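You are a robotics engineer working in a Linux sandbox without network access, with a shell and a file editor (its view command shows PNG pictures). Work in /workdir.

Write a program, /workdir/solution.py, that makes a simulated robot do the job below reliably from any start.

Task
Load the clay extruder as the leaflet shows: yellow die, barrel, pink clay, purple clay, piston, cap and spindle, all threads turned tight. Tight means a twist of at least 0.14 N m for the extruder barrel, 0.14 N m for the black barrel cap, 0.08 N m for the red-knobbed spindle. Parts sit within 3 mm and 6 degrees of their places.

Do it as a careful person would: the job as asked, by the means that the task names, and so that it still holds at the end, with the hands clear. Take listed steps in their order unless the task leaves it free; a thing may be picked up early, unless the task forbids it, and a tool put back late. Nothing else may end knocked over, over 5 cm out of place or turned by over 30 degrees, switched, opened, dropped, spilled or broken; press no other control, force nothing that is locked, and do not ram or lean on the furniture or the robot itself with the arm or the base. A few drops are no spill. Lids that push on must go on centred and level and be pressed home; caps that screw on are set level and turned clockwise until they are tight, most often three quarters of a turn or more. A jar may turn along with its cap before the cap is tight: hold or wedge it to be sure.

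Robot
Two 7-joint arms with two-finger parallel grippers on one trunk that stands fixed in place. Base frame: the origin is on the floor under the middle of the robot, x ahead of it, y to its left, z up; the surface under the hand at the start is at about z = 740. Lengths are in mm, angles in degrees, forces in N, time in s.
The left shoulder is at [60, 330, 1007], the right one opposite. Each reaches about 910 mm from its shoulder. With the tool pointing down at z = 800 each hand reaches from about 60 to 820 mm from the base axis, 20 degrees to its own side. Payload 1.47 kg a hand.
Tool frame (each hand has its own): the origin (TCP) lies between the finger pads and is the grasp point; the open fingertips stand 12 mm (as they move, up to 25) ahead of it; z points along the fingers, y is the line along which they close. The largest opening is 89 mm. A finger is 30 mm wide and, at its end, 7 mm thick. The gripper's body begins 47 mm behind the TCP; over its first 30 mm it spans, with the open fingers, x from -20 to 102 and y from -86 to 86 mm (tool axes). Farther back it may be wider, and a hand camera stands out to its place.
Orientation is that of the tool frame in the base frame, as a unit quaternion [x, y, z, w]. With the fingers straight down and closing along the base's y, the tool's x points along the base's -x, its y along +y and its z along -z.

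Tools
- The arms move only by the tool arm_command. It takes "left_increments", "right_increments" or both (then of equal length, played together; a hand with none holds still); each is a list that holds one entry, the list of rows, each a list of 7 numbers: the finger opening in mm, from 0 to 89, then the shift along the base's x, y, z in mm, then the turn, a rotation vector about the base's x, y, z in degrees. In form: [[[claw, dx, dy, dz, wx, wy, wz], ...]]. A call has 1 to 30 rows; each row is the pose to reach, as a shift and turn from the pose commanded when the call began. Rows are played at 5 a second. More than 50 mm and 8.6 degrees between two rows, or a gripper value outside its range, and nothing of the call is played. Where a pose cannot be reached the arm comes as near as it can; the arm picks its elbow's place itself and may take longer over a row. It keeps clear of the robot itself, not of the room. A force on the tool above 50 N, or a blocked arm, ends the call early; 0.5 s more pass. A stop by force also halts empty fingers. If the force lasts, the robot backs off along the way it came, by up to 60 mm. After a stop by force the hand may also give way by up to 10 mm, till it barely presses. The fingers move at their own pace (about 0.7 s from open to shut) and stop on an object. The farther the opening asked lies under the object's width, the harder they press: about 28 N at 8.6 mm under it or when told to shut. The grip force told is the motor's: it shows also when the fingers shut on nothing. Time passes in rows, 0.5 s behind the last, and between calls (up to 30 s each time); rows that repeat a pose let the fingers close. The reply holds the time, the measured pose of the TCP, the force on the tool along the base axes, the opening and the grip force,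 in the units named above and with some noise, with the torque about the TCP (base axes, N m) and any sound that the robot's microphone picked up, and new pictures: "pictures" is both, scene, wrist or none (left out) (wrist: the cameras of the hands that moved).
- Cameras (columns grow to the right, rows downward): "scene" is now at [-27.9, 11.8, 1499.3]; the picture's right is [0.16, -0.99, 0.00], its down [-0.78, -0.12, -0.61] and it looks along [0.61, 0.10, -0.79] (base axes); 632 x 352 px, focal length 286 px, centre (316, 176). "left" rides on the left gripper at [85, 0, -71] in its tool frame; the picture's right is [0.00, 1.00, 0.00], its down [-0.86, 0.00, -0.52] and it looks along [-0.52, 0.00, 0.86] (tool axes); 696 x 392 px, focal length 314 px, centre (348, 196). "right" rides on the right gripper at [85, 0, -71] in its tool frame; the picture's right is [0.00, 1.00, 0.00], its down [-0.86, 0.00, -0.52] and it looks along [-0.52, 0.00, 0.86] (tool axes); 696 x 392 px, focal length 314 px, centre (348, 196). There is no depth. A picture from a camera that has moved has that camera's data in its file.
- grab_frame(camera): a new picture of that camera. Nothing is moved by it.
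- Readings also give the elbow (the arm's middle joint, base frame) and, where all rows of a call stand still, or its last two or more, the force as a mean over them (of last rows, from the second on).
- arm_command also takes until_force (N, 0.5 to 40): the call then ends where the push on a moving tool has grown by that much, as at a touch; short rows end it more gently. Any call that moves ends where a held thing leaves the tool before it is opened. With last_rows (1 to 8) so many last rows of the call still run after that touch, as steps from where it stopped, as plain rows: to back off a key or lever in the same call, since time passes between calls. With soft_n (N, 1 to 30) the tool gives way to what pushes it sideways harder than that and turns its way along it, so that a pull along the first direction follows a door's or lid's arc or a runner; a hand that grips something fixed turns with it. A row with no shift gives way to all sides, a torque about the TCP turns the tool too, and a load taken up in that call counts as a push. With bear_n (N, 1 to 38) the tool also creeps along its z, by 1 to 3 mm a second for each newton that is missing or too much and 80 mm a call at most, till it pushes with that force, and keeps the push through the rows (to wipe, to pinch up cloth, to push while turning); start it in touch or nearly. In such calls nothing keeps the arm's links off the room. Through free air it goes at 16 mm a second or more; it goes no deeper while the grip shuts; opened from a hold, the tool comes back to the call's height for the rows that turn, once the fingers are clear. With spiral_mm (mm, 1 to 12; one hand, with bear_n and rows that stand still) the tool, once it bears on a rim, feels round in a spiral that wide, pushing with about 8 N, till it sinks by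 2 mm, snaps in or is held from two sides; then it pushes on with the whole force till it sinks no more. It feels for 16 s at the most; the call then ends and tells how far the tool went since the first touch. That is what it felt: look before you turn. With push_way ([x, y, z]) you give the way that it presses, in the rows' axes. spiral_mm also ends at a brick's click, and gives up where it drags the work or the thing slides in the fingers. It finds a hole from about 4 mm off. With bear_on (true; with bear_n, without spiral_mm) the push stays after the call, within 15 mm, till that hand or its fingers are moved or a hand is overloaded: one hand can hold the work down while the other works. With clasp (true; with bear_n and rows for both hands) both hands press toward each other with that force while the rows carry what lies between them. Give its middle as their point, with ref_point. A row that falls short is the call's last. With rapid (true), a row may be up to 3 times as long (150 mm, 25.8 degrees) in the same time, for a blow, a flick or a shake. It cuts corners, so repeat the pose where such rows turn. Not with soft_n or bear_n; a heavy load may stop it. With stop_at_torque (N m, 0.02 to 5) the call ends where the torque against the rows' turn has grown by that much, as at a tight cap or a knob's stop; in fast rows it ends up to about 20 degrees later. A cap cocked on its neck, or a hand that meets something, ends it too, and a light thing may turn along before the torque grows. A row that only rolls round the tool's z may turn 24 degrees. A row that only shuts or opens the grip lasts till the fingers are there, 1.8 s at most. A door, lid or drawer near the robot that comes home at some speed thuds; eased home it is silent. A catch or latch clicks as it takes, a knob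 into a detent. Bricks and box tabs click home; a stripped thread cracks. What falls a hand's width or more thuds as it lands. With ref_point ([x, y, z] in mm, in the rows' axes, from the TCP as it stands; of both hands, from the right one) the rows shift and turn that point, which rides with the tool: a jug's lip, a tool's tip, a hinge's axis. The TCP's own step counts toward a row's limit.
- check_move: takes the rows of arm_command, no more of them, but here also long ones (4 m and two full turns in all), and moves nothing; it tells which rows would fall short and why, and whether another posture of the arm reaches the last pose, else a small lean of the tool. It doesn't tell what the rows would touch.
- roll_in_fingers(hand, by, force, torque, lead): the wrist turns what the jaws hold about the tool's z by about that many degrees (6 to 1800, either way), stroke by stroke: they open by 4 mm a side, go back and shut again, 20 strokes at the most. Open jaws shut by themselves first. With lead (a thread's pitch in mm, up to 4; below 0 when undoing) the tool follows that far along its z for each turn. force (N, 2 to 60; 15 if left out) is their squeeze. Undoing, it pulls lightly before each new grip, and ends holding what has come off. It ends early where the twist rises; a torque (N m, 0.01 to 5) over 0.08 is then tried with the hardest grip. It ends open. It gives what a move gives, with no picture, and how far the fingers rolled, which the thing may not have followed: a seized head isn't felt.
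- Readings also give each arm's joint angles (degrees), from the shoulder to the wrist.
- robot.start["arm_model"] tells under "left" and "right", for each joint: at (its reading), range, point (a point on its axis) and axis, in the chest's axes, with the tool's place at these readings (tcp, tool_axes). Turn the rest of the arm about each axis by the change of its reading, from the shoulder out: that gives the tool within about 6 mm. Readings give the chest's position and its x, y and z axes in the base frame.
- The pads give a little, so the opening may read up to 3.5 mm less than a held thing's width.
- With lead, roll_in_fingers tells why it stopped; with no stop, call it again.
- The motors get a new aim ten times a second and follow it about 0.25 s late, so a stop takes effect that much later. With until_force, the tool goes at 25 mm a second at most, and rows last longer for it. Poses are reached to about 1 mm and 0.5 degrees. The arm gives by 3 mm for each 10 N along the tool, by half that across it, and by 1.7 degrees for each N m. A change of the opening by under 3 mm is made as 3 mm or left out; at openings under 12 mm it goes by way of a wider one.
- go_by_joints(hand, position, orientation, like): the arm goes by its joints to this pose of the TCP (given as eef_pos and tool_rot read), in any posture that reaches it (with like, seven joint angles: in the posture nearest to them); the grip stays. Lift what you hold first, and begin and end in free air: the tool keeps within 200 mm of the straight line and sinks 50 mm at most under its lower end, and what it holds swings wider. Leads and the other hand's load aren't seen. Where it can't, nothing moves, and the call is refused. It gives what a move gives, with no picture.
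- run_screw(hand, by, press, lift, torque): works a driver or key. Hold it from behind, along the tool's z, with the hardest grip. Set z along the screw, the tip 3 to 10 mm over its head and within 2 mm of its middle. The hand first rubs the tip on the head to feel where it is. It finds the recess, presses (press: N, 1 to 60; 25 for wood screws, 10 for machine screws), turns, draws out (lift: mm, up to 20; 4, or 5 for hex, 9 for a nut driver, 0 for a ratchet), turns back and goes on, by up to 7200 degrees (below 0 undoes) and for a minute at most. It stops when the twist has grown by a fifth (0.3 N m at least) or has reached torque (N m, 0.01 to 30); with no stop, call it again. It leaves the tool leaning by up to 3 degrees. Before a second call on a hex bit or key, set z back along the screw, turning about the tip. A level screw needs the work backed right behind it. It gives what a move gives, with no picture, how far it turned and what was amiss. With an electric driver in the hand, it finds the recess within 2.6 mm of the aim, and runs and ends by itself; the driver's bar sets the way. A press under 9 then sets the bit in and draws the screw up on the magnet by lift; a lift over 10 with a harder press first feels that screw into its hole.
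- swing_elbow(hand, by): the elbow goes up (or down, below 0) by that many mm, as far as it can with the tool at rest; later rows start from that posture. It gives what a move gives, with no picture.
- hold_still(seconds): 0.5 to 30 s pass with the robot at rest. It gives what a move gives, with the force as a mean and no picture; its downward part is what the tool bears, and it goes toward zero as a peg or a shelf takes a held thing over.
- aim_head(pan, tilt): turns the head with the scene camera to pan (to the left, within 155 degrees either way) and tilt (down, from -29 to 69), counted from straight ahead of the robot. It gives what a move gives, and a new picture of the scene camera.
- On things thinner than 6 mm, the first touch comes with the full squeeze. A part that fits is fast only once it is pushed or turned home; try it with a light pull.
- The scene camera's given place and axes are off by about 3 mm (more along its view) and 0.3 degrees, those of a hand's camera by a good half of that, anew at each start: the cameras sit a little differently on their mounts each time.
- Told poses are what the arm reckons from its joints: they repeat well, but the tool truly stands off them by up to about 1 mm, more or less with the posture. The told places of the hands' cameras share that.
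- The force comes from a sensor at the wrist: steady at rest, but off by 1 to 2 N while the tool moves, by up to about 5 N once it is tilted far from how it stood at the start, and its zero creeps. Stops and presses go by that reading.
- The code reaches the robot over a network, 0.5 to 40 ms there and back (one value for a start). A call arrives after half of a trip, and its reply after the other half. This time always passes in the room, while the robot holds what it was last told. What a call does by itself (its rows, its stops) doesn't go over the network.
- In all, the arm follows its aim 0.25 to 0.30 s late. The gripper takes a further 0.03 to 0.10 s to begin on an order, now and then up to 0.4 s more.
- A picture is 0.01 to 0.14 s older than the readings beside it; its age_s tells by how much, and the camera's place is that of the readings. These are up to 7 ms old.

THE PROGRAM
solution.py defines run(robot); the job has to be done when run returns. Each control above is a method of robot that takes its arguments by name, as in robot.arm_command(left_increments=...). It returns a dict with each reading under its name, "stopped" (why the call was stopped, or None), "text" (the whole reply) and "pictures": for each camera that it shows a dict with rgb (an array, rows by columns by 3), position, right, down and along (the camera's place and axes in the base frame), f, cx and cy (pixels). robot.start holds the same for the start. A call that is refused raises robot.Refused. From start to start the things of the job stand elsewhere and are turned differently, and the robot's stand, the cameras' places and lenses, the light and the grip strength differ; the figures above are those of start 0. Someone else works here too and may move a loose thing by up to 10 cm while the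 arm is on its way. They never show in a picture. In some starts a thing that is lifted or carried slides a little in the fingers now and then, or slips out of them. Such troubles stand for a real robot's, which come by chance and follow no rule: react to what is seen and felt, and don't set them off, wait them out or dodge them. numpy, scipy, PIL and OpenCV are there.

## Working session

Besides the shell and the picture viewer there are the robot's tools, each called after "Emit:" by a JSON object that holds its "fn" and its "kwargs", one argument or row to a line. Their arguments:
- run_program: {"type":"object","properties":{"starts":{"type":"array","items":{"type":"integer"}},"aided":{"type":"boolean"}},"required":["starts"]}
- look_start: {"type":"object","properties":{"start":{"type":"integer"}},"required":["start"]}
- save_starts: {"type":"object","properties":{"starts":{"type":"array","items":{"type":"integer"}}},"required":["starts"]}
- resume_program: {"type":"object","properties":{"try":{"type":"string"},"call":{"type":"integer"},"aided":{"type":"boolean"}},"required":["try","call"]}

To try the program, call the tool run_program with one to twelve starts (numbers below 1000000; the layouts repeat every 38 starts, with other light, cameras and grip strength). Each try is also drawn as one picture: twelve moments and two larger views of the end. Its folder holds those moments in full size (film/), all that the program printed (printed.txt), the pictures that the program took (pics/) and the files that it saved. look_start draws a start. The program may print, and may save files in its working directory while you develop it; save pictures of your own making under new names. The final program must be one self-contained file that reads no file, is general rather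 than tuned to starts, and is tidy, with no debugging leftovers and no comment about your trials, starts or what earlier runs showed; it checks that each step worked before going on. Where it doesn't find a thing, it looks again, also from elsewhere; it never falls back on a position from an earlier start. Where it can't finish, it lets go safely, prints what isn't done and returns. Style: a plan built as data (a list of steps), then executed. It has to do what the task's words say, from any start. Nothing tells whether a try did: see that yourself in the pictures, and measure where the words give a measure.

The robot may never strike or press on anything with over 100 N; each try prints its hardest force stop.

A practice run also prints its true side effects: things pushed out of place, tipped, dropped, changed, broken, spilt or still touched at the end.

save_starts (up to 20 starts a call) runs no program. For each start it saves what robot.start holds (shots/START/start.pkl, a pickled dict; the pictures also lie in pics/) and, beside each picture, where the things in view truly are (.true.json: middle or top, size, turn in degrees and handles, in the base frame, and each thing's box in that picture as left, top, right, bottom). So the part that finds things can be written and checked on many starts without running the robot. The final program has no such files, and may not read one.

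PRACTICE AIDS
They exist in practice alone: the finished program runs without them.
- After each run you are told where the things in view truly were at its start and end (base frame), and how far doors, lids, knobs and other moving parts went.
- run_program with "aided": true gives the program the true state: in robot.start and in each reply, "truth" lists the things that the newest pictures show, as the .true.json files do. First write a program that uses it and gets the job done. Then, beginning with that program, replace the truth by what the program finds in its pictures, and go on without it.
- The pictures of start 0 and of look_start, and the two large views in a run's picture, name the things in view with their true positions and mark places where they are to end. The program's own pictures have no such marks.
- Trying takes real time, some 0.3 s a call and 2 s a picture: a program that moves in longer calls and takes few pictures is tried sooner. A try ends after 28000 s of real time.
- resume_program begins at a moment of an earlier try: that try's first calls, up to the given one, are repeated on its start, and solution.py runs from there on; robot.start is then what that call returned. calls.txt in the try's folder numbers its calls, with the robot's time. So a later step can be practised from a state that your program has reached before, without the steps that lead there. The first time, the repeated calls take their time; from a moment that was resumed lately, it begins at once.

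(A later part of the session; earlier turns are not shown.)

View /workdir/v/a.png

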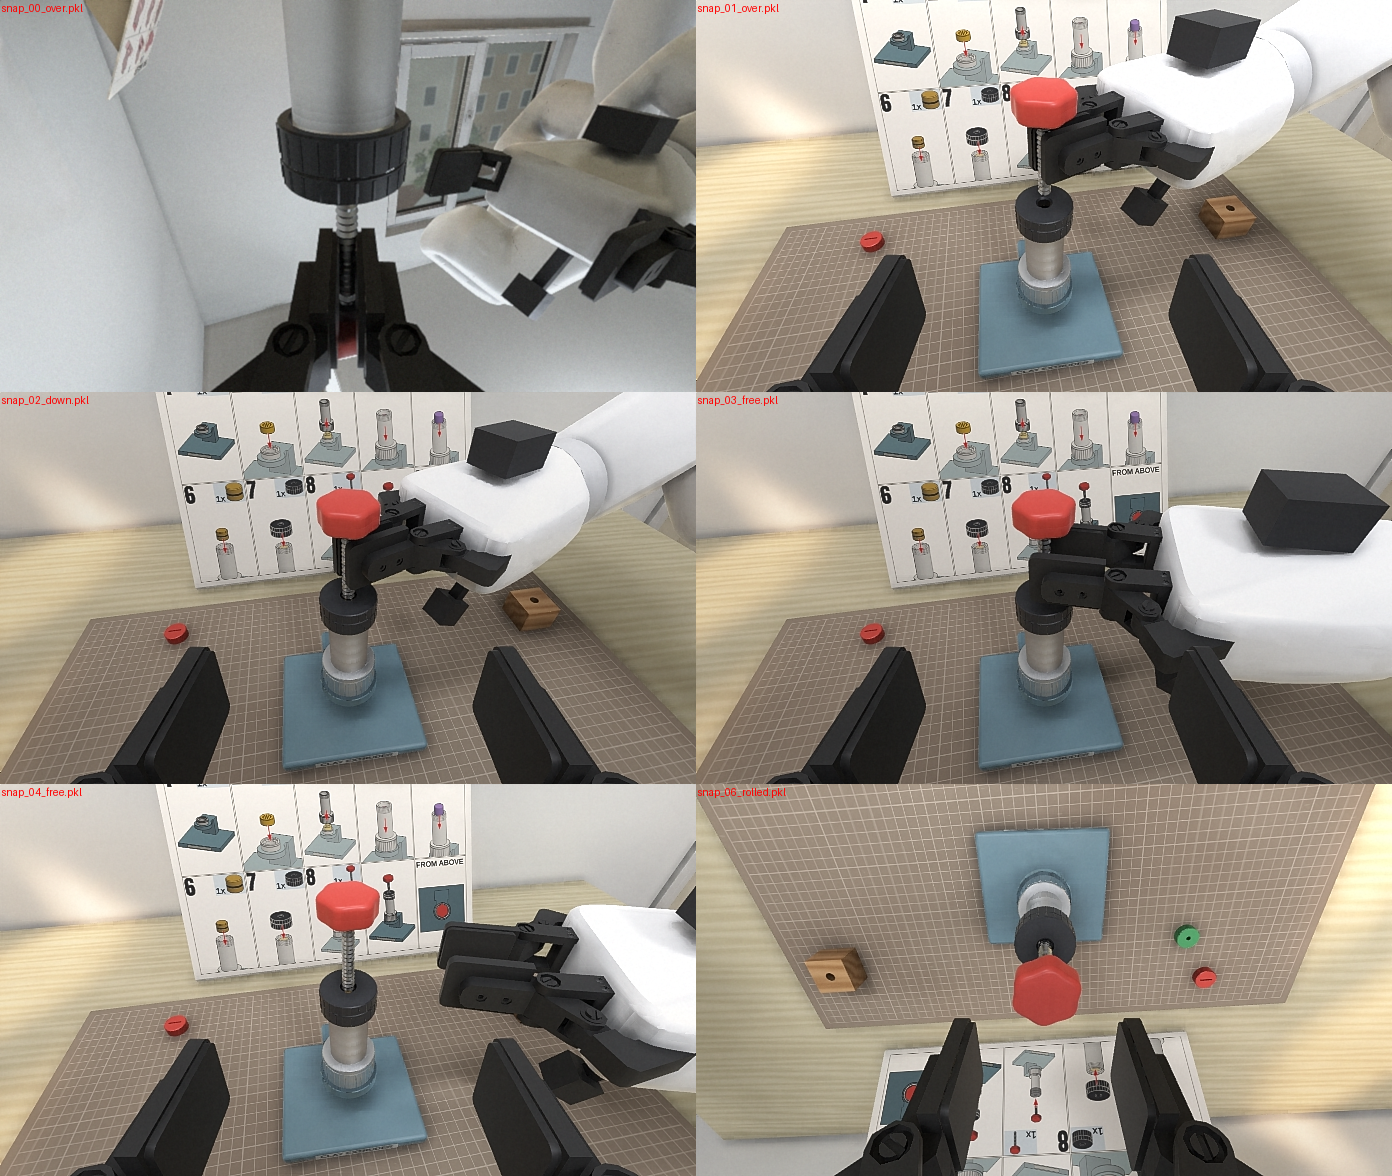

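Emit:
{"fn": "resume_program", "kwargs": {
  "try": "025_start37",
  "call": 441,
  "aided": true
}}

```text
start 37: the program ran to its end; ended at 875 s after 21 calls; force stops 0; side effects: none; picture: runs/026_start37/film.png
truly, at the start (base frame, mm): yellow hair die middle [575.0, 216.0, 754.0], turned 58.0 degrees; pink clay slug middle [527.0, 6.0, 760.0], turned 91.0 degrees; purple clay slug middle [498.0, 168.0, 760.0], turned -104.0 degrees; brass piston middle [462.0, -154.0, 757.0], turned -100.0 degrees; extruder barrel middle [715.0, -67.0, 768.0], turned 112.0 degrees; black barrel cap middle [467.0, 286.0, 758.0], turned 116.0 degrees; red-knobbed spindle middle [627.0, -169.0, 760.0], turned -37.0 degrees; extruder stand middle [581.0, 100.0, 783.0], turned -90.0 degrees; brown work board middle [595.0, 100.0, 759.0], turned -90.0 degrees
truly, at the end (base frame, mm): extruder barrel middle [573.0, 102.0, 847.0], turned 173.0 degrees; black barrel cap middle [573.0, 102.0, 888.0], turned -177.0 degrees; red-knobbed spindle middle [573.0, 102.0, 920.0], turned 92.0 degrees; extruder stand middle [579.0, 102.0, 783.0], turned -92.0 degrees; brown work board middle [595.0, 100.0, 759.0], turned -90.0 degrees; green rope die middle [640.0, 255.0, 754.0], turned -90.0 degrees; red ribbon die middle [695.0, 285.0, 754.0], turned -90.0 degrees; extruder leaflet middle [886.0, 74.0, 873.0], turned -89.0 degrees
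 stopped: the twist at the wrist rose to the torque asked for
{'name': 'red-knobbed spindle', 'centre': [573.0, 102.0, 920.0], 'size': [34.0, 34.0, 68.0], 'yaw': 92.0, 'tilt': 0, 'foot_top_z': [886.0, 954.0]} {'name': 'extruder stand', 'centre': [579.0, 102.0, 783.0], 'size': [124.0, 112.0, 68.0], 'yaw': -92.0, 'tilt': 0, 'foot_top_z': [749.0, 817.0]} {'name': 'black barrel cap', 'centre': [573.0, 102.0, 888.0], 'size': [38.0, 38.0, 19.0], 'yaw': -178.0, 'tilt': 0, 'foot_top_z': [879.0, 898.0]}
grip left p [572.9 101.9 967.3] z [ 0.01  0.01 -1.  ] F [0.2 0.8 0.4] M [-0.12  0.    0.02] w 33.1 28.0 None
twist left p [572.9 101.9 967.3] z [ 0.01  0.01 -1.  ] F [0.2 0.7 0.4] M [-0.11  0.01  0.14] w 33.1 28.3 None
twist left p [572.9 101.9 967.3] z [ 0.01  0.01 -1.  ] F [0.  0.7 0.3] M [-0.12 -0.01  0.15] w 33.1 28.6 None
twist left p [572.9 101.9 967.3] z [ 0.01  0.01 -1.  ] F [0.2 0.8 0.5] M [-0.12  0.01  0.16] w 33.1 27.8 None
twist left p [572.9 101.9 967.3] z [ 0.01  0.01 -1.  ] F [-0.1  0.6  0.3] M [-0.11 -0.04  0.15] w 33.1 27.9 None
twist left p [572.9 101.9 967.3] z [ 0.01  0.01 -1.  ] F [0.3 0.7 0.5] M [-0.11  0.04  0.16] w 33.1 28.2 None
twist left p [572.9 101.9 967.3] z [ 0.01  0.01 -1.  ] F [0.1 0.7 0.3] M [-0.11  0.01  0.15] w 33.1 28.4 None
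{'name': 'red-knobbed spindle', 'centre': [573.0, 102.0, 920.0], 'size': [34.0, 34.0, 68.0], 'yaw': 90.0, 'tilt': 0, 'foot_top_z': [886.0, 954.0]} {'name': 'extruder stand', 'centre': [579.0, 102.0, 783.0], 'size': [124.0, 112.0, 68.0], 'yaw': -92.0, 'tilt': 0, 'foot_top_z': [749.0, 817.0]} {'name': 'black barrel cap', 'centre': [573.0, 102.0, 888.0], 'size': [38.0, 38.0, 19.0], 'yaw': -178.0, 'tilt': 0, 'foot_top_z': [879.0, 898.0]}
back left p [572.9 101.9 967.4] z [ 0.01  0.01 -1.  ] F [0.4 0.9 0.3] M [-0.1   0.02 -0.14] w 33.1 27.9 None
pull left p [572.9 101.9 967.4] z [ 0.01  0.01 -1.  ] F [ 0.7  0.6 -2.4] M [-0.15 -0.04 -0.13] w 33.1 28.1 None
pull left p [572.9 101.9 967.4] z [ 0.01  0.01 -1.  ] F [ 0.7  0.4 -6. ] M [-0.13 -0.04 -0.15] w 33.1 27.7 None
pull left p [572.9 101.9 967.4] z [ 0.01  0.01 -1.  ] F [ 0.4  0.4 -9.1] M [-0.13 -0.05 -0.15] w 33.1 27.6 None
pull left p [572.9 102.  967.5] z [ 0.01  0.01 -1.  ] F [  0.8   0.3 -11.3] M [-0.16 -0.05 -0.13] w 33.1 27.6 None
pull left p [572.8 102.2 967.6] z [ 0.01  0.01 -1.  ] F [  1.7   0.2 -13. ] M [-0.12 -0.07 -0.06] w 33.1 28.1 None
pull left p [572.6 102.4 967.7] z [ 0.01  0.01 -1.  ] F [  1.    0.1 -13.9] M [-0.1  -0.03 -0.06] w 33.1 27.3 None
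```

```bash
cd /workdir; head -7 runs/026_start37/printed.txt
```

```text
roll left p [573.1 102.  967.3] z [ 0.01  0.01 -1.  ] F [0.1 0.9 0.2] M [-0.14  0.    0.  ] w 49.9 0.1 the twist at the wrist rose to the torque asked for
   >> time: 838.5 | fingers rolled: 132.0 | strokes: 3 | stopped: the twist at the wrist rose to the torque asked for
{'name': 'red-knobbed spindle', 'centre': [573.0, 102.0, 920.0], 'size': [34.0, 34.0, 68.0], 'yaw': 98.0, 'tilt': 0, 'foot_top_z': [886.0, 954.0]} {'name': 'extruder stand', 'centre': [579.0, 102.0, 783.0], 'size': [124.0, 112.0, 68.0], 'yaw': -92.0, 'tilt': 0, 'foot_top_z': [749.0, 817.0]} {'name': 'black barrel cap', 'centre': [573.0, 102.0, 888.0], 'size': [38.0, 38.0, 19.0], 'yaw': -178.0, 'tilt': 0, 'foot_top_z': [879.0, 898.0]}
roll left p [572.9 101.9 967.3] z [ 0.01  0.01 -1.  ] F [0.1 0.8 0.4] M [-0.12  0.01  0.01] w 48.8 0.2 the twist at the wrist rose to the torque asked for
   >> time: 851.4 | fingers rolled: 1.0 | strokes: 2 | stopped: the twist at the wrist rose to the torque asked for
{'name': 'red-knobbed spindle', 'centre': [573.0, 102.0, 920.0], 'size': [34.0, 34.0, 68.0], 'yaw': 92.0, 'tilt': 0, 'foot_top_z': [886.0, 954.0]} {'name': 'extruder stand', 'centre': [579.0, 102.0, 783.0], 'size': [124.0, 112.0, 68.0], 'yaw': -92.0, 'tilt': 0, 'foot_top_z': [749.0, 817.0]} {'name': 'black barrel cap', 'centre': [573.0, 102.0, 888.0], 'size': [38.0, 38.0, 19.0], 'yaw': -178.0, 'tilt': 0, 'foot_top_z': [879.0, 898.0]}
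grip left p [572.9 101.9 967.3] z [ 0.01  0.01 -1.  ] F [0.2 0.8 0.4] M [-0.12  0.    0.02] w 33.1 28.0 None
```

```bash
cd /workdir && ls && cat mk && wc -l src/*.py dev/*.py
```

```text
__pycache__
dev
mk
pics
runs
shots
solution.py
src
start0
tab.py
tab.txt
tab2.py
v
#!/bin/bash
# ./mk [dev files...] : solution.py = src/*.py (or $SRC) + the given files
cd /workdir; cat ${SRC:-src/*.py} "$@" > solution.py; python -m py_compile solution.py && wc -l solution.py
   76 src/a_geometry.py
   63 src/b1_models.py
  194 src/b2_vision.py
  184 src/c_arm.py
   78 dev/base.py
   13 dev/cam1.py
   17 dev/cam2.py
   51 dev/cam3.py
   34 dev/col.py
   22 dev/crops.py
   32 dev/dims.py
   28 dev/e1.py
   14 dev/e10.py
   15 dev/e11.py
   17 dev/e12.py
   34 dev/e13.py
   15 dev/e14.py
   14 dev/e15.py
   28 dev/e2.py
   33 dev/e3.py
   18 dev/e4.py
   27 dev/e5.py
   12 dev/e6.py
   14 dev/e7.py
   16 dev/e8.py
   21 dev/e9.py
   22 dev/kin.py
   32 dev/lib.py
    8 dev/sheet.py
    7 dev/show.py
   10 dev/t.py
   64 dev/x0.py
 1213 total
```

```bash
cd /workdir && cat src/a_geometry.py src/b1_models.py
```

```text
import cv2
import numpy as np
from scipy import ndimage
from scipy.optimize import least_squares
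from scipy.spatial.transform import Rotation

X, Y, Z = np.eye(3)


class Failed(Exception):
    """A step, or one attempt at it, did not work."""


# ------------------------------------------------------------------ geometry

def unit(v):
    return np.asarray(v, float) / np.maximum(np.linalg.norm(v, axis=-1, keepdims=True), 1e-9)


def turn(axis, degrees):
    return Rotation.from_rotvec(np.asarray(axis, float) * degrees, degrees=True).as_matrix()


def angle(a, b):
    return float(np.degrees(np.arccos(np.clip(unit(a) @ unit(b), -1, 1))))


def bearing(v):
    return float(np.degrees(np.arctan2(v[1], v[0])))


def heading(degrees):
    return turn(Z, degrees) @ X


def swing(a, b):
    """The shortest rotation that takes direction a to direction b."""
    return Rotation.align_vectors([b], [a])[0].as_matrix()


class Pose:
    """A rigid frame. The operator @ chains frames or maps points."""

    def __init__(self, p=(0, 0, 0), R=np.eye(3)):
        self.p, self.R = np.array(p, float), np.array(R, float)
        self.x, self.y, self.z = self.R.T

    def __matmul__(self, other):
        if isinstance(other, Pose):
            return Pose(self @ other.p, self.R @ other.R)
        return np.asarray(other, float) @ self.R.T + self.p

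    def inv(self):
        return Pose(-self.R.T @ self.p, self.R.T)

    def shifted(self, by):
        return Pose(self.p + by, self.R)

    def turned(self, R, about=None):
        about = self.p if about is None else np.asarray(about)
        return Pose(about + R @ (self.p - about), R @ self.R)

    def nudged(self, d):
        """Shifted by d[:3] and turned by the rotation vector d[3:], in its own axes."""
        return self @ Pose(d[:3], turn(d[3:], 1))

    def way_to(self, other):
        """Shift and rotation vector, in base axes, from this frame to the other."""
        spin = Rotation.from_matrix(other.R @ self.R.T).as_rotvec(degrees=True)
        return np.r_[other.p - self.p, spin]


def tool_axes(camera_side, pitch=0.0):
    """Fingers down and the camera toward that bearing, then pitched up toward it."""
    return turn(Z, camera_side) @ turn(Y, -pitch) @ turn(X, 180)


# -------------------------------------------------------------------- shapes

def ring(radius, z, sides=36):
    a = np.linspace(0, 2 * np.pi, sides, endpoint=False)
    return np.c_[radius * np.cos(a), radius * np.sin(a), np.full(sides, z)]


class Drum:
    """A round or many-sided piece about the z axis, with eased rims."""

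    def __init__(self, colours, radius, low, high, sides=36, ease=0.7):
        self.colours, self.radius, self.low, self.high = colours, radius, low, high
        self.corners = np.vstack([ring(radius - ease, low, sides), ring(radius, low + ease, sides),
                                  ring(radius, high - ease, sides), ring(radius - ease, high, sides)])

    def distance(self, p):
        half = (self.high - self.low) / 2
        return outside(np.stack([np.hypot(p[..., 0], p[..., 1]) - self.radius,
                                 abs(p[..., 2] - self.low - half) - half], -1))


class Box:
    """A block between two opposite corners."""

    def __init__(self, colours, low, high):
        self.colours, self.low, self.high = colours, np.array(low, float), np.array(high, float)
        self.corners = np.stack(np.meshgrid(*zip(low, high)), -1).reshape(-1, 3).astype(float)

    def distance(self, p):
        return outside(abs(p - (self.low + self.high) / 2) - (self.high - self.low) / 2)

    def skin(self, spacing):
        ticks = [np.linspace(a, b, int(np.ceil((b - a) / spacing)) + 1)
                 for a, b in zip(self.low, self.high)]
        p = np.stack(np.meshgrid(*ticks), -1).reshape(-1, 3)
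        return p[self.distance(p) > -1e-6]


def outside(excess):
    """Signed distance to a solid, from how far a point lies beyond each pair of its faces."""
    return np.linalg.norm(np.maximum(excess, 0), axis=-1) + np.minimum(excess.max(-1), 0)


class Thing:
    """A known shape; a loose part has its origin in its middle and z toward its top."""

    def __init__(self, name, *pieces):
        self.name, self.pieces = name, pieces
        self.corners = np.vstack([piece.corners for piece in pieces])
        self.half = self.corners[:, 2].max()
        self.radius = self.corners[:, 0].max()
        self.pose = None

    def distance(self, points):
        local = self.pose.inv() @ points
        return np.min([piece.distance(local) for piece in self.pieces], 0)


def fingertip(opening):
    """How far the fingertips stand ahead of the TCP; the fingers swing on links."""
    return np.sqrt(55.0 ** 2 - (opening / 2 - 9) ** 2) - 30.0
```

```bash
cd /workdir && cat src/b2_vision.py
```

```text
# -------------------------------------------------------------------- vision

CAMERA_MOUNT = Pose([85, 0, -71], turn(Y, -31.13) @ turn(Z, 90))

# Log red/green and log blue/green of each material, counted from those of the work top.
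HUES = {
    "top": [(0.02, 0.02), (-0.04, -0.03), (0.05, -0.05), (-0.06, -0.12), (0.08, 0.04)],
    "steel": [(-0.08, 0.11), (-0.11, 0.16)],
    "blue": [(-0.25, 0.19), (-0.4, 0.25)],
    "yellow": [(0.08, -0.6), (0.1, -1.0), (-0.08, -0.42), (0.22, -0.85)],
    "pink": [(0.13, 0.25), (0.28, 0.26), (0.42, 0.28)],
    "purple": [(0.08, 0.44), (0.2, 0.55)],
    "red": [(0.55, 0.04), (0.9, 0.0)],
    "green": [(-0.5, -0.2), (-0.8, -0.3)],
    "wood": [(0.16, -0.19), (0.27, -0.3)],
}
LABELS = [*HUES, "black", "glare", "hand"]


def log_colours(rgb):
    """Log brightness, log red/green and log blue/green."""
    log = np.log(cv2.GaussianBlur(rgb.astype(np.float32), (0, 0), 0.9) + 4)
    return np.dstack([log.mean(2), log[..., 0] - log[..., 1], log[..., 2] - log[..., 1]])


def sample(image, uv, method=cv2.INTER_LINEAR):
    uv = uv.astype(np.float32)
    return cv2.remap(image, uv[..., 0], uv[..., 1], method, borderMode=cv2.BORDER_REPLICATE)


class View:
    """A picture of a hand camera, with the camera's pose and a material label for each pixel."""

    def __init__(self, picture, tool, mount, opening, cast=None):
        self.rgb = picture["rgb"].astype(np.float32)
        self.tool, self.camera = tool, tool @ mount
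        self.f, self.centre = picture["f"], np.array([picture["cx"], picture["cy"]]) - 0.5
        self.size = np.array(self.rgb.shape[1::-1])
        self.hand = self.own_fingers(opening)
        colours = log_colours(self.rgb)
        typical = np.median(colours[~self.hand], 0)
        self.cast = typical[1:] if cast is None else cast
        self.bright = colours[..., 0] - typical[0]
        self.hue = colours[..., 1:] - self.cast
        gaps = [np.min([((self.hue - np.float32(h)) ** 2).sum(2) for h in hues], 0)
                for hues in HUES.values()]
        self.labels = np.argmin(gaps, 0).astype(np.uint8)
        grey = self.has("top", "steel")
        self.labels[self.has("steel") & (self.bright < -0.4) | grey & (self.bright < -0.9)] = (
            LABELS.index("black"))
        self.labels[grey & (self.rgb[..., :2].min(2) > 243)] = LABELS.index("glare")
        self.labels[self.hand] = LABELS.index("hand")

    def has(self, *colours):
        return np.isin(self.labels, [LABELS.index(colour) for colour in colours])

    def project(self, points):
        q = self.camera.inv() @ points
        return q[..., :2] / np.maximum(q[..., 2:], 5) * self.f + self.centre

    def at_height(self, uv, z):
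        ray = np.insert((np.asarray(uv) - self.centre) / self.f, 2, 1, -1) @ self.camera.R.T
        return self.camera.p + ray * (z - self.camera.p[2]) / np.minimum(ray[..., 2:], -0.05)

    def shows(self, points):
        uv = self.project(points)
        within = ((uv > 3) & (uv < self.size - 4)).all(-1)
        u, v = np.clip(uv, 0, self.size - 1).astype(int).T
        return within & ~self.hand[v, u]

    def cover(self, *clouds):
        """Mask of what the convex hulls of these point sets cover."""
        mask = np.zeros(self.rgb.shape[:2], np.uint8)
        for cloud in clouds:
            uv = np.clip(self.project(cloud), -2000, 2000)
            cv2.fillConvexPoly(mask, cv2.convexHull(np.int32(uv * 8)), 1, shift=3)
        return mask > 0

    def own_fingers(self, opening):
        tip, y = fingertip(opening), opening / 2
        boxes = [Box((), (-17, y - 0.3, tip - 60), (17, y + 10, tip)),
                 Box((), (-18, y + 1, tip - 70), (19, y + 30, tip - 34))]
        return self.cover(*[self.tool @ (box.corners * [1, side, 1])
                            for box in boxes for side in (1, -1)])

    def outline(self, pieces, pose):
        """Points on the visible outline of a shape: places, picture normals, and the piece of each."""
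        clouds = [pose @ piece.corners for piece in pieces]
        flats = [self.project(cloud).astype(np.float32) for cloud in clouds]
        hulls = [cv2.convexHull(flat, returnPoints=False)[:, 0] for flat in flats]
        sides = [np.roll(flat[hull], -1, 0) - flat[hull] for flat, hull in zip(flats, hulls)]
        normals = [unit(side[:, ::-1] * [1, -1]) for side in sides]
        for k, piece in enumerate(pieces):
            hull = np.r_[hulls[k], hulls[k][0]]
            run = np.r_[0, np.cumsum(np.linalg.norm(sides[k], axis=1))]
            at = np.arange(0, run[-1], max(2.0, run[-1] / 160))
            points = np.transpose([np.interp(at, run, c) for c in clouds[k][hull].T])
            normal = normals[k][np.searchsorted(run, at, "right") - 1]
            free, uv = self.shows(points), self.project(points)
            for j in set(range(len(pieces))) - {k}:
                free &= ((uv[:, None] - flats[j][hulls[j]]) * normals[j]).sum(2).max(1) > 1.5
            if free.any():
                yield points[free], normal[free], piece

    def edges(self, points, normals, colours, reach):
        """For outline points: how many pixels off the true edge is along the normal, and how clear."""
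        t = np.arange(-reach - 3, reach + 3.1, 0.5)
        uv = self.project(points)[:, None] + normals[:, None] * t[:, None]
        along = normals[:, None, ::-1] * [0.8, -0.8]
        line = sum(sample(self.rgb, uv + k * along) for k in (-1, 0, 1))
        line = line @ np.transpose([[0.33, 0.33, 0.33], [1.5, -1.5, 0], [0, -1.5, 1.5]])
        line /= line[..., 0].mean(1)[:, None, None] + 30
        step = np.linalg.norm(ndimage.gaussian_filter1d(line, 2.2, 1, order=1, mode="nearest"), axis=2)
        clarity = step / (step + 0.04)
        labels = sample(self.labels, uv, cv2.INTER_NEAREST)
        merit = clarity - 0.3 * (t / (reach + 1)) ** 2
        if colours:
            vote = np.array([1.0 if name in colours else 0.0 if name in ("glare", "hand", "black")
                             else -1.0 for name in LABELS])
            merit = merit + np.cumsum(vote[labels], 1) * 0.06
        peak = (step >= np.roll(step, 1, 1)) & (step >= np.roll(step, -1, 1))
        merit = np.where(abs(t) > reach, -9, merit + 0.15 * peak)
        rows, k = np.arange(len(points)), merit.argmax(1)
        a, b, c = (step[rows, k + j] for j in (-1, 0, 1))
        fine = np.clip((a - c) / np.minimum(2 * (a - 2 * b + c), -1e-9), -0.5, 0.5)
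        clear = labels[rows, k] != LABELS.index("hand")
        return t[k] + 0.5 * fine, clarity[rows, k] * clear * np.where(peak[rows, k], 1, 0.5)

    def slopes(self, points, normals, pose):
        """Pixels that outline points move along their normals per mm and per degree of a nudge."""
        q = self.camera.inv() @ points
        push = np.c_[normals, -(normals * q[:, :2]).sum(1) / q[:, 2]] * self.f / q[:, 2:]
        push = push @ self.camera.R.T @ pose.R
        return np.c_[push, np.radians(np.cross(pose.inv() @ points, push))]


def fit(pieces, pose, views, freedom, reaches=(8, 6, 4, 3, 2, 2, 2), anchor=None):
    """Fit a shape's outline to the pictures. Returns its pose and a quality from 0 to 1.

    freedom is how far it may stray from the anchor: mm along and degrees about its own axes.
    """
    anchor, stiff, quality = anchor or pose, 1 / np.maximum(freedom, 1e-3) ** 2, 0.0
    for reach in reaches:
        found = [(view.slopes(points, normals, pose), *view.edges(points, normals, piece.colours, reach))
                 for view in views for points, normals, piece in view.outline(pieces, pose)]
        if not found:
            return pose, 0.0
        slope, off, clarity = map(np.concatenate, zip(*found))
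        back = (pose.way_to(anchor).reshape(2, 3) @ pose.R).ravel()
        step = np.zeros(6)
        for scale in (reach, reach / 2, reach / 3):
            weight = clarity / (1 + ((off - slope @ step) / scale) ** 2) ** 2
            step = np.linalg.solve(slope.T * weight @ slope + np.diag(stiff),
                                   slope.T * weight @ off + stiff * back)
        pose = pose.nudged(step)
        quality = np.mean(np.minimum(clarity / 0.5, 1) * np.exp(-(off - slope @ step) ** 2 / 1.5))
    return pose, float(quality)


def finger_edges(opening):
    """Points on the outline of the open fingers in the tool frame, and which way is out."""
    y = opening / 2
    lines = [((15, y + 2.5, 10.23), (15, y + 5.5, 10.23), (0, 0, 1)),
             ((11, y + 0.56, 11.28), (-11, y + 0.56, 11.17), (0, -1, 0)),
             ((-15.67, y + 0.56, 7), (-15.67, y + 0.56, -17), (0, -1, 0)),
             ((15, y + 7.64, 9), (15, y + 7.64, -2), (0, 1, 0))]
    for side in (1, -1):
        for a, b, out in np.array(lines) * [1, side, 1]:
            yield np.linspace(a, b, 8), out


def calibrate(picture, opening):
    """The camera's true place on the hand, from where the open fingers appear."""
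    view = View(picture, Pose(), CAMERA_MOUNT, opening)
    grey, nudge = view.rgb.mean(2), np.zeros(6)
    for reach, ceiling in ((13, 110), (6, 255), (3, 255), (3, 255)):
        seen, t = [], np.arange(-reach, reach + 0.1, 0.1)
        for points, out in finger_edges(opening):
            uv = view.project(points)
            normal = unit((uv[-1] - uv[0])[::-1] * [1, -1])
            normal *= np.sign(normal @ (view.project(points[0] + out) - uv[0]))
            line = sample(np.minimum(grey, ceiling), uv[:, None] + np.outer(t, normal))
            off = t[ndimage.gaussian_filter1d(line, 7, 1, order=1, mode="nearest").argmax(1)]
            seen.append((points, normal, uv @ normal + off))

        def misfit(d):
            view.camera = CAMERA_MOUNT.nudged(d)
            gaps = [view.project(points) @ normal - edge for points, normal, edge in seen]
            return np.r_[np.ravel(gaps) / 0.3, d / [1.3, 1.3, 2, 0.12, 0.12, 0.12]]

        nudge = least_squares(misfit, nudge, loss="soft_l1").x
    return CAMERA_MOUNT.nudged(nudge), np.median(abs(misfit(nudge))) * 0.3
```

```bash
cd /workdir && cat src/c_arm.py dev/x0.py dev/lib.py
```

```text
# ---------------------------------------------------------------------- arms

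UPPER_ARM = np.array([52.5, 0, 293.0])
FOREARM = np.array([-77.5, 0, 342.5])
WRIST_TO_TCP = np.array([-76.0, 0, 246.8])
STRAIGHT_ELBOW = 23.0
TRAVEL_HEIGHT = 1030.0
TRAVEL_REACH = 560.0
OPEN = 89.0


class Arm:
    """One arm with its gripper and camera."""

    def __init__(self, cell, name):
        self.cell, self.name = cell, name
        start = cell.robot.start
        model = start["arm_model"][name]
        self.shoulder = np.add(model["point"][0], start["chest position"])
        self.limits = np.array(model["range"], float)
        self.limits[3, 0] = STRAIGHT_ELBOW
        self.signs = np.where(np.arange(7) % 2, 1, np.sign(model["axis"][0][2]))
        self.side = np.sign(self.shoulder[1])
        self.opening = OPEN
        self.mount = CAMERA_MOUNT
        self.aim = self.pose

    def read(self, what):
        return np.array(self.cell.reading[f"{self.name}_{what}"], float)

    @property
    def pose(self):
        return Pose(self.read("eef_pos"), Rotation.from_quat(self.read("tool_rot")).as_matrix())

    @property
    def width(self):
        return float(self.read("gripper_width"))

    def outward(self, point):
        return bearing(np.asarray(point) - self.shoulder)

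    def posture(self, pose, near=None):
        """The most comfortable joint angles for a pose and their cost; (None, inf) if out of reach."""
        def about(axis, radians):
            return Rotation.from_rotvec(np.outer(radians, axis))

        roll = np.radians(np.tile(np.arange(-168, 169, 4.0), 2))
        branch = np.repeat([1, -1], len(roll) // 2)
        hand = Rotation.from_matrix(pose.R) * about(Z, np.pi - roll)
        reach = pose.p - hand.apply(WRIST_TO_TCP) - self.shoulder
        a, b = np.linalg.norm(UPPER_ARM), np.linalg.norm(FOREARM)
        bend = ((reach ** 2).sum(1) - a * a - b * b) / (2 * a * b)
        elbow = np.radians(angle(UPPER_ARM, FOREARM)) + np.arccos(np.clip(bend, -1, 1))
        in_forearm = about(Y, -elbow).apply(UPPER_ARM) + FOREARM
        in_hand = hand.inv().apply(reach)
        cosine = in_forearm[:, 2] / np.hypot(in_hand[:, 0], in_hand[:, 2])
        nod = branch * np.arccos(np.clip(cosine, -1, 1)) - np.arctan2(in_hand[:, 0], in_hand[:, 2])
        across = about(Y, nod).apply(in_hand)
        twist = np.arctan2(0, in_forearm[:, 0]) - np.arctan2(across[:, 1], across[:, 0])
        upper = hand * about(Y, -nod) * about(Z, -twist) * about(Y, -elbow)
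        first, rest = upper.as_euler("ZYZ"), np.c_[elbow, twist, nod, roll]
        flipped = first * [1, -1, 1] + [np.pi, 0, np.pi]
        joints = np.degrees(np.r_[np.c_[first, rest], np.c_[flipped, rest]]) * self.signs
        joints = (joints + 180) % 360 - 180
        margin = np.minimum(joints - self.limits[:, 0], self.limits[:, 1] - joints).min(1)
        elbow_drop = np.tile(a - upper.apply(UPPER_ARM)[:, 2], 2)
        cost = (elbow_drop / 5 + 2 * np.maximum(0, 35 - margin)
                + 0.1 * abs(joints[:, [2, 4]]).sum(1))
        if near is not None:
            cost = cost + abs(joints - near).sum(1)
        cost[~np.tile((abs(bend) < 1) & (abs(cosine) < 1), 2) | (margin < 10)] = np.inf
        cost[elbow_drop > a] = np.inf
        best = cost.argmin()
        return (joints[best] if np.isfinite(cost[best]) else None), cost[best]

    def tool_at(self, joints):
        q = joints * self.signs
        upper = turn(Z, q[0]) @ turn(Y, q[1]) @ turn(Z, q[2])
        forearm = upper @ turn(Y, q[3])
        hand = forearm @ turn(Z, q[4]) @ turn(Y, q[5])
        return Pose(self.shoulder + upper @ UPPER_ARM + forearm @ FOREARM + hand @ WRIST_TO_TCP,
                    hand @ turn(Z, q[6] - 180))

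    def strain(self, *poses):
        return max(self.posture(pose)[1] for pose in poses)

    def call(self, control, aim=None, **arguments):
        """Run a control, and keep track of the pose that the arm has been told to hold."""
        reply = self.cell.call(control, **arguments)
        held = aim is not None and not reply["stopped"] and abs(aim.way_to(self.pose)).max() < 3
        self.aim = aim if held else self.pose
        return reply

    def play(self, steps, **options):
        rows = [[float(self.opening), *map(float, step)] for step in steps]
        end = self.aim.turned(turn(steps[-1][3:], 1)).shifted(steps[-1][:3])
        yields = options.keys() & {"bear_n", "soft_n", "ref_point"}
        return self.call("arm_command", None if yields else end,
                         **{f"{self.name}_increments": [rows]}, **options)

    def glide(self, way, stride=40.0, rest=0, **options):
        """A straight move by a shift and a rotation vector. Returns why it stopped early, if it did."""
        way = np.r_[way, np.zeros(6 - len(way))]
        count = max(np.linalg.norm(way[:3]) / stride, np.linalg.norm(way[3:]) / 8, 1)
        count = min(int(np.ceil(count)), 30 - rest)
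        shares = np.r_[np.arange(1, count + 1) / count, np.ones(rest)]
        return self.play(np.outer(shares, way), **options)["stopped"]

    def move(self, pose, stride=40.0, **options):
        """A straight move through free air, which has to arrive."""
        stopped = self.glide(self.aim.way_to(pose), stride, **options)
        miss = self.pose.way_to(pose)
        if stopped or np.linalg.norm(miss[:3]) > 6 or np.linalg.norm(miss[3:]) > 3:
            raise Failed(f"the {self.name} arm did not arrive ({stopped or 'out of reach'})")

    def grip(self, opening):
        self.opening = float(np.clip(opening, 0, OPEN))
        self.glide([0, 0, 0], rest=4)

    def above(self, pose):
        """The place over a pose, drawn in toward the shoulder, where the arm can swing freely."""
        out = (pose.p - self.shoulder) * [1, 1, 0]
        for reach in TRAVEL_REACH - np.arange(0, 200, 40):
            p = self.shoulder + unit(out) * min(np.linalg.norm(out), reach)
            high = Pose([p[0], p[1], max(pose.p[2], TRAVEL_HEIGHT)], pose.R)
            if np.isfinite(self.strain(high)):
                break
        return high

    def over(self, pose):
        """The way between a pose and its place above: up first, as far as the arm reaches."""
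        high = self.above(pose)
        for share in np.linspace(0, 1, 6):
            p = pose.p + (high.p - pose.p) * [share, share, 0.6 + 0.4 * share]
            if self.strain(Pose(p, pose.R)) < self.strain(pose) + 25:
                break
        return Pose(p, pose.R), high

    def rise(self):
        for pose in self.over(self.pose):
            if np.linalg.norm(pose.p - self.pose.p) > 15:
                self.glide(self.aim.way_to(pose))

    def swing_to(self, pose, joints):
        """Change to these joint angles in stages that keep the tool on a straight line."""
        here, first = self.pose, self.read("joint angles")
        change = joints - first
        stages = int(np.ceil(max(abs(change[:6]).max() / 50, abs(change[6]) / 120, 0.1)))
        for share in np.arange(1, stages + 1) / stages:
            like = first + share * change
            stop = self.tool_at(like)
            level = Pose(here.p + share * (pose.p - here.p), stop.R if share < 1 else pose.R)
            found = self.posture(level, near=like)[0]
            if found is not None and abs(found - like).max() < 40:
                stop, like = level, found
            self.call("go_by_joints", stop, hand=self.name, position=stop.p.tolist(),
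                      orientation=Rotation.from_matrix(stop.R).as_quat().tolist(), like=like.tolist())

    def travel(self, pose):
        """Go up, swing over into a good posture, and come down to the pose."""
        goal = self.posture(pose)[0]
        if goal is None:
            raise Failed(f"the {self.name} arm cannot reach there")
        self.rise()
        low, high = self.over(pose)
        joints = self.posture(high, near=goal)[0]
        if joints is None:
            raise Failed(f"the {self.name} arm cannot get over that place")
        self.swing_to(high, joints)
        for stop in (low, pose):
            if np.linalg.norm(stop.p - self.pose.p) > 3:
                self.move(stop)

    def park(self):
        home = Pose(self.shoulder * [1, 1, 0] + [330, 30 * self.side, TRAVEL_HEIGHT], tool_axes(0))
        if np.linalg.norm(self.pose.p - home.p) > 20:
            self.travel(home)

    def viewpoint(self, target, distance, camera_side, pitch):
        """The tool pose that has the target in the clear upper middle of the picture."""
        camera = Pose(R=tool_axes(camera_side, pitch)) @ self.mount
        return Pose(target - camera @ (unit([0, -0.08, 1]) * distance), tool_axes(camera_side, pitch))


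import pickle
np.set_printoptions(precision=2, suppress=True, linewidth=200)
TH=dict(die=Thing('yellow hair die',Drum(('yellow',),11.9,-5.5,5.5)),
 pink=Thing('pink clay slug',Drum(('pink',),9.4,-11,11,ease=1.2)),
 purple=Thing('purple clay slug',Drum(('purple',),9.4,-11,11,ease=1.2)),
 piston=Thing('brass piston',Drum(('yellow',),9.7,-8,8)),
 cap=Thing('black barrel cap',Drum(('black',),19.2,-9.5,9.5)),
 barrel=Thing('extruder barrel',Drum(('steel',),21.4,-42,-22.4),Drum(('steel',),20.4,-22.4,-17.8),Drum(('steel',),14.4,-17.8,42)),
 spindle=Thing('red-knobbed spindle',Drum(('red',),17,20,34,6,1.5),Drum(('steel',),3.7,-34,20)))
BOSS=[Drum(('steel','glare'),16.45,-0.3,0,ease=0.1)]
class Cell:
    def __init__(s, robot):
        s.robot=robot; s.reading=robot.start; s.n=0; s.T={}
        s.L,s.R=s.arms=[Arm(s,'left'),Arm(s,'right')]
        for a in s.arms: a.cast=None
        s.note(robot.start)
    def note(s,out):
        for t in out.get('truth') or []: s.T[t['name']]=t
    def call(s,name,**k):
        try: out=getattr(s.robot,name)(**k)
        except s.robot.Refused as e: raise Failed(str(e))
        if 'left_eef_pos' in out: s.reading=out
        s.note(out); s.last=out
        return out
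    def snap(s,arm,tag):
        out=arm.play([[0]*6],pictures='wrist'); pic=out['pictures'][arm.name]
        pickle.dump(dict(pic=pic,truth=out.get('truth'),pose=(arm.pose.p,arm.pose.R),width=arm.width,hand=arm.name,joints=arm.read('joint angles'),mount=(arm.mount.p,arm.mount.R),cast=arm.cast),open('snap_%02d_%s.pkl'%(s.n,tag),'wb')); s.n+=1
        if arm.cast is None and tag=='survey': arm.mount,e=calibrate(pic,88.8)
        v=View(pic,arm.pose,arm.mount,arm.width,arm.cast); arm.cast=v.cast
        return v
    def say(s,arm,tag):
        print(tag,arm.name,'p',arm.pose.p,'z',arm.pose.z,'F',arm.read('wrist_force'),'M',arm.read('torque'),'w',arm.width,arm.read('grip_force'),s.last.get('stopped'))
    def text(s):
        print('   >>',' | '.join(l for l in s.last['text'].split('\n') if not l.startswith(('left_','right_','chest','head','pictures','truth'))))
    def true(s,n):
        t=s.T[TH[n].name]; return t['centre'],t['tilt']
    def two(s,a,t,tag,d=215):
        v=a.viewpoint(t,d,a.outward(t),22)
        a.travel(v.shifted(v.y*60)); A=s.snap(a,tag); a.move(v.shifted(-v.y*60)); return [A,s.snap(a,tag)]
    def find(s,a,n):
        c,tilt=s.true(n); vs=s.two(a,np.array(c),n); c,tilt=s.true(n)
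        hyp=[Pose(c,turn(Z,h)@turn(Y,tilt)@turn(Z,30)) for h in (range(0,360,30) if tilt>2 else [0])]
        fr=[5,5,5,20,20,20 if n=='spindle' else 0] if tilt>2 else [5,5,0.3,0,0,0]
        p,q=max((fit(TH[n].pieces,h,vs,fr) for h in hyp),key=lambda x:x[1])
        print('found',n,p.p,p.z,q,'true',c,tilt); TH[n].pose=p; return p
    def boss(s,a):
        c=np.array(s.T['extruder stand']['centre'])+[-6,0,34]
        p,q=fit(BOSS,Pose(c),s.two(a,c,'boss'),[10,10,0.3,0,0,0]); print('boss',p.p,q,c); return p
    def begin(s):
        for a in s.arms: a.park()
        for a in s.arms:
            a.travel(a.viewpoint(np.array([610,170*a.side,745]),400,0,31)); s.snap(a,'survey')
        for a in s.arms: a.park()
    def save(s,f,**k):
        pickle.dump(dict(T=s.T,arms=[(a.mount.p,a.mount.R,a.cast,a.opening) for a in s.arms],n=s.n,**k),open(f,'wb'))
    def load(s,f):
        d=pickle.load(open(f,'rb')); s.T={**d['T'],**s.T}
        for a,(p,R,c,o) in zip(s.arms,d['arms']): a.mount=Pose(p,R); a.cast=c; a.opening=o
        return d
def quat(R): return Rotation.from_matrix(R).as_quat().tolist()
def check(c,a,pose):
    way=a.pose.way_to(pose); n=int(max(2,np.linalg.norm(way[:3])/8)); n=min(n,30)
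    out=c.robot.check_move(**{a.name+'_increments':[[[a.opening,*map(float,way*k/n)] for k in range(1,n+1)]]}); print('check',out['text'][:600])
import pickle,glob,json,time
from PIL import Image, ImageDraw
for f in sorted(glob.glob('/workdir/src/*.py')): exec(compile(open(f).read(),f,'exec'))
np.set_printoptions(precision=2, suppress=True, linewidth=200)
PAL=np.array([[120,110,100],[200,220,255],[0,100,200],[255,230,0],[255,130,200],[150,60,255],[255,0,0],[0,200,0],[200,110,30],[0,0,0],[255,255,255],[40,60,40]],np.uint8)
def sheet(ims,out,cols):
    w=max(i.width for i in ims); h=max(i.height for i in ims)
    M=Image.new('RGB',(w*cols,h*((len(ims)+cols-1)//cols)))
    for k,i in enumerate(ims): M.paste(i,((k%cols)*w,(k//cols)*h))
    M.save(out)
def truth(st):
    return {t['name']:t for c in('left','right','scene') for t in json.load(open(f'/workdir/shots/{int(st)%38}/pics/000_{c}.true.json'))['things']}
def load_run(r):
    V={}; mount={}; cast={}
    for f in sorted(glob.glob(r+'/snap*')):
        s=pickle.load(open(f,'rb')); h=s['hand']; tag=f.split('_')[-1][:-4]
        if h not in mount: mount[h],e=calibrate(s['pic'],88.8)
        v=View(s['pic'],Pose(*s['pose']),mount[h],s['width'],cast.get(h)); cast[h]=v.cast; v.s=s
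        V.setdefault(tag,[]).append(v)
    return V
def draw(v,items,centre=None,half=60,sc=3,labels=False,text=''):
    c=v.project(np.array(centre if centre is not None else items[0][1].p)).round().astype(int)
    im=Image.fromarray(PAL[v.labels] if labels else v.rgb.astype('uint8')).crop((c[0]-half,c[1]-half,c[0]+half,c[1]+half)).resize((int(2*half*sc),)*2,Image.BICUBIC)
    d=ImageDraw.Draw(im)
    for pieces,pose in items:
        for pts,n,_ in v.outline(pieces,pose):
            for u in (v.project(pts)-c+half+.5)*sc: d.rectangle([u[0]-.5,u[1]-.5,u[0]+.4,u[1]+.4],fill=(0,255,0))
    d.text((2,2),text,fill=(255,255,0))
    return im
class FakeCell:
    def __init__(s,st=0):
        s.reading=pickle.load(open(f'/workdir/shots/{st}/start.pkl','rb')); s.robot=s; s.start=s.reading
```

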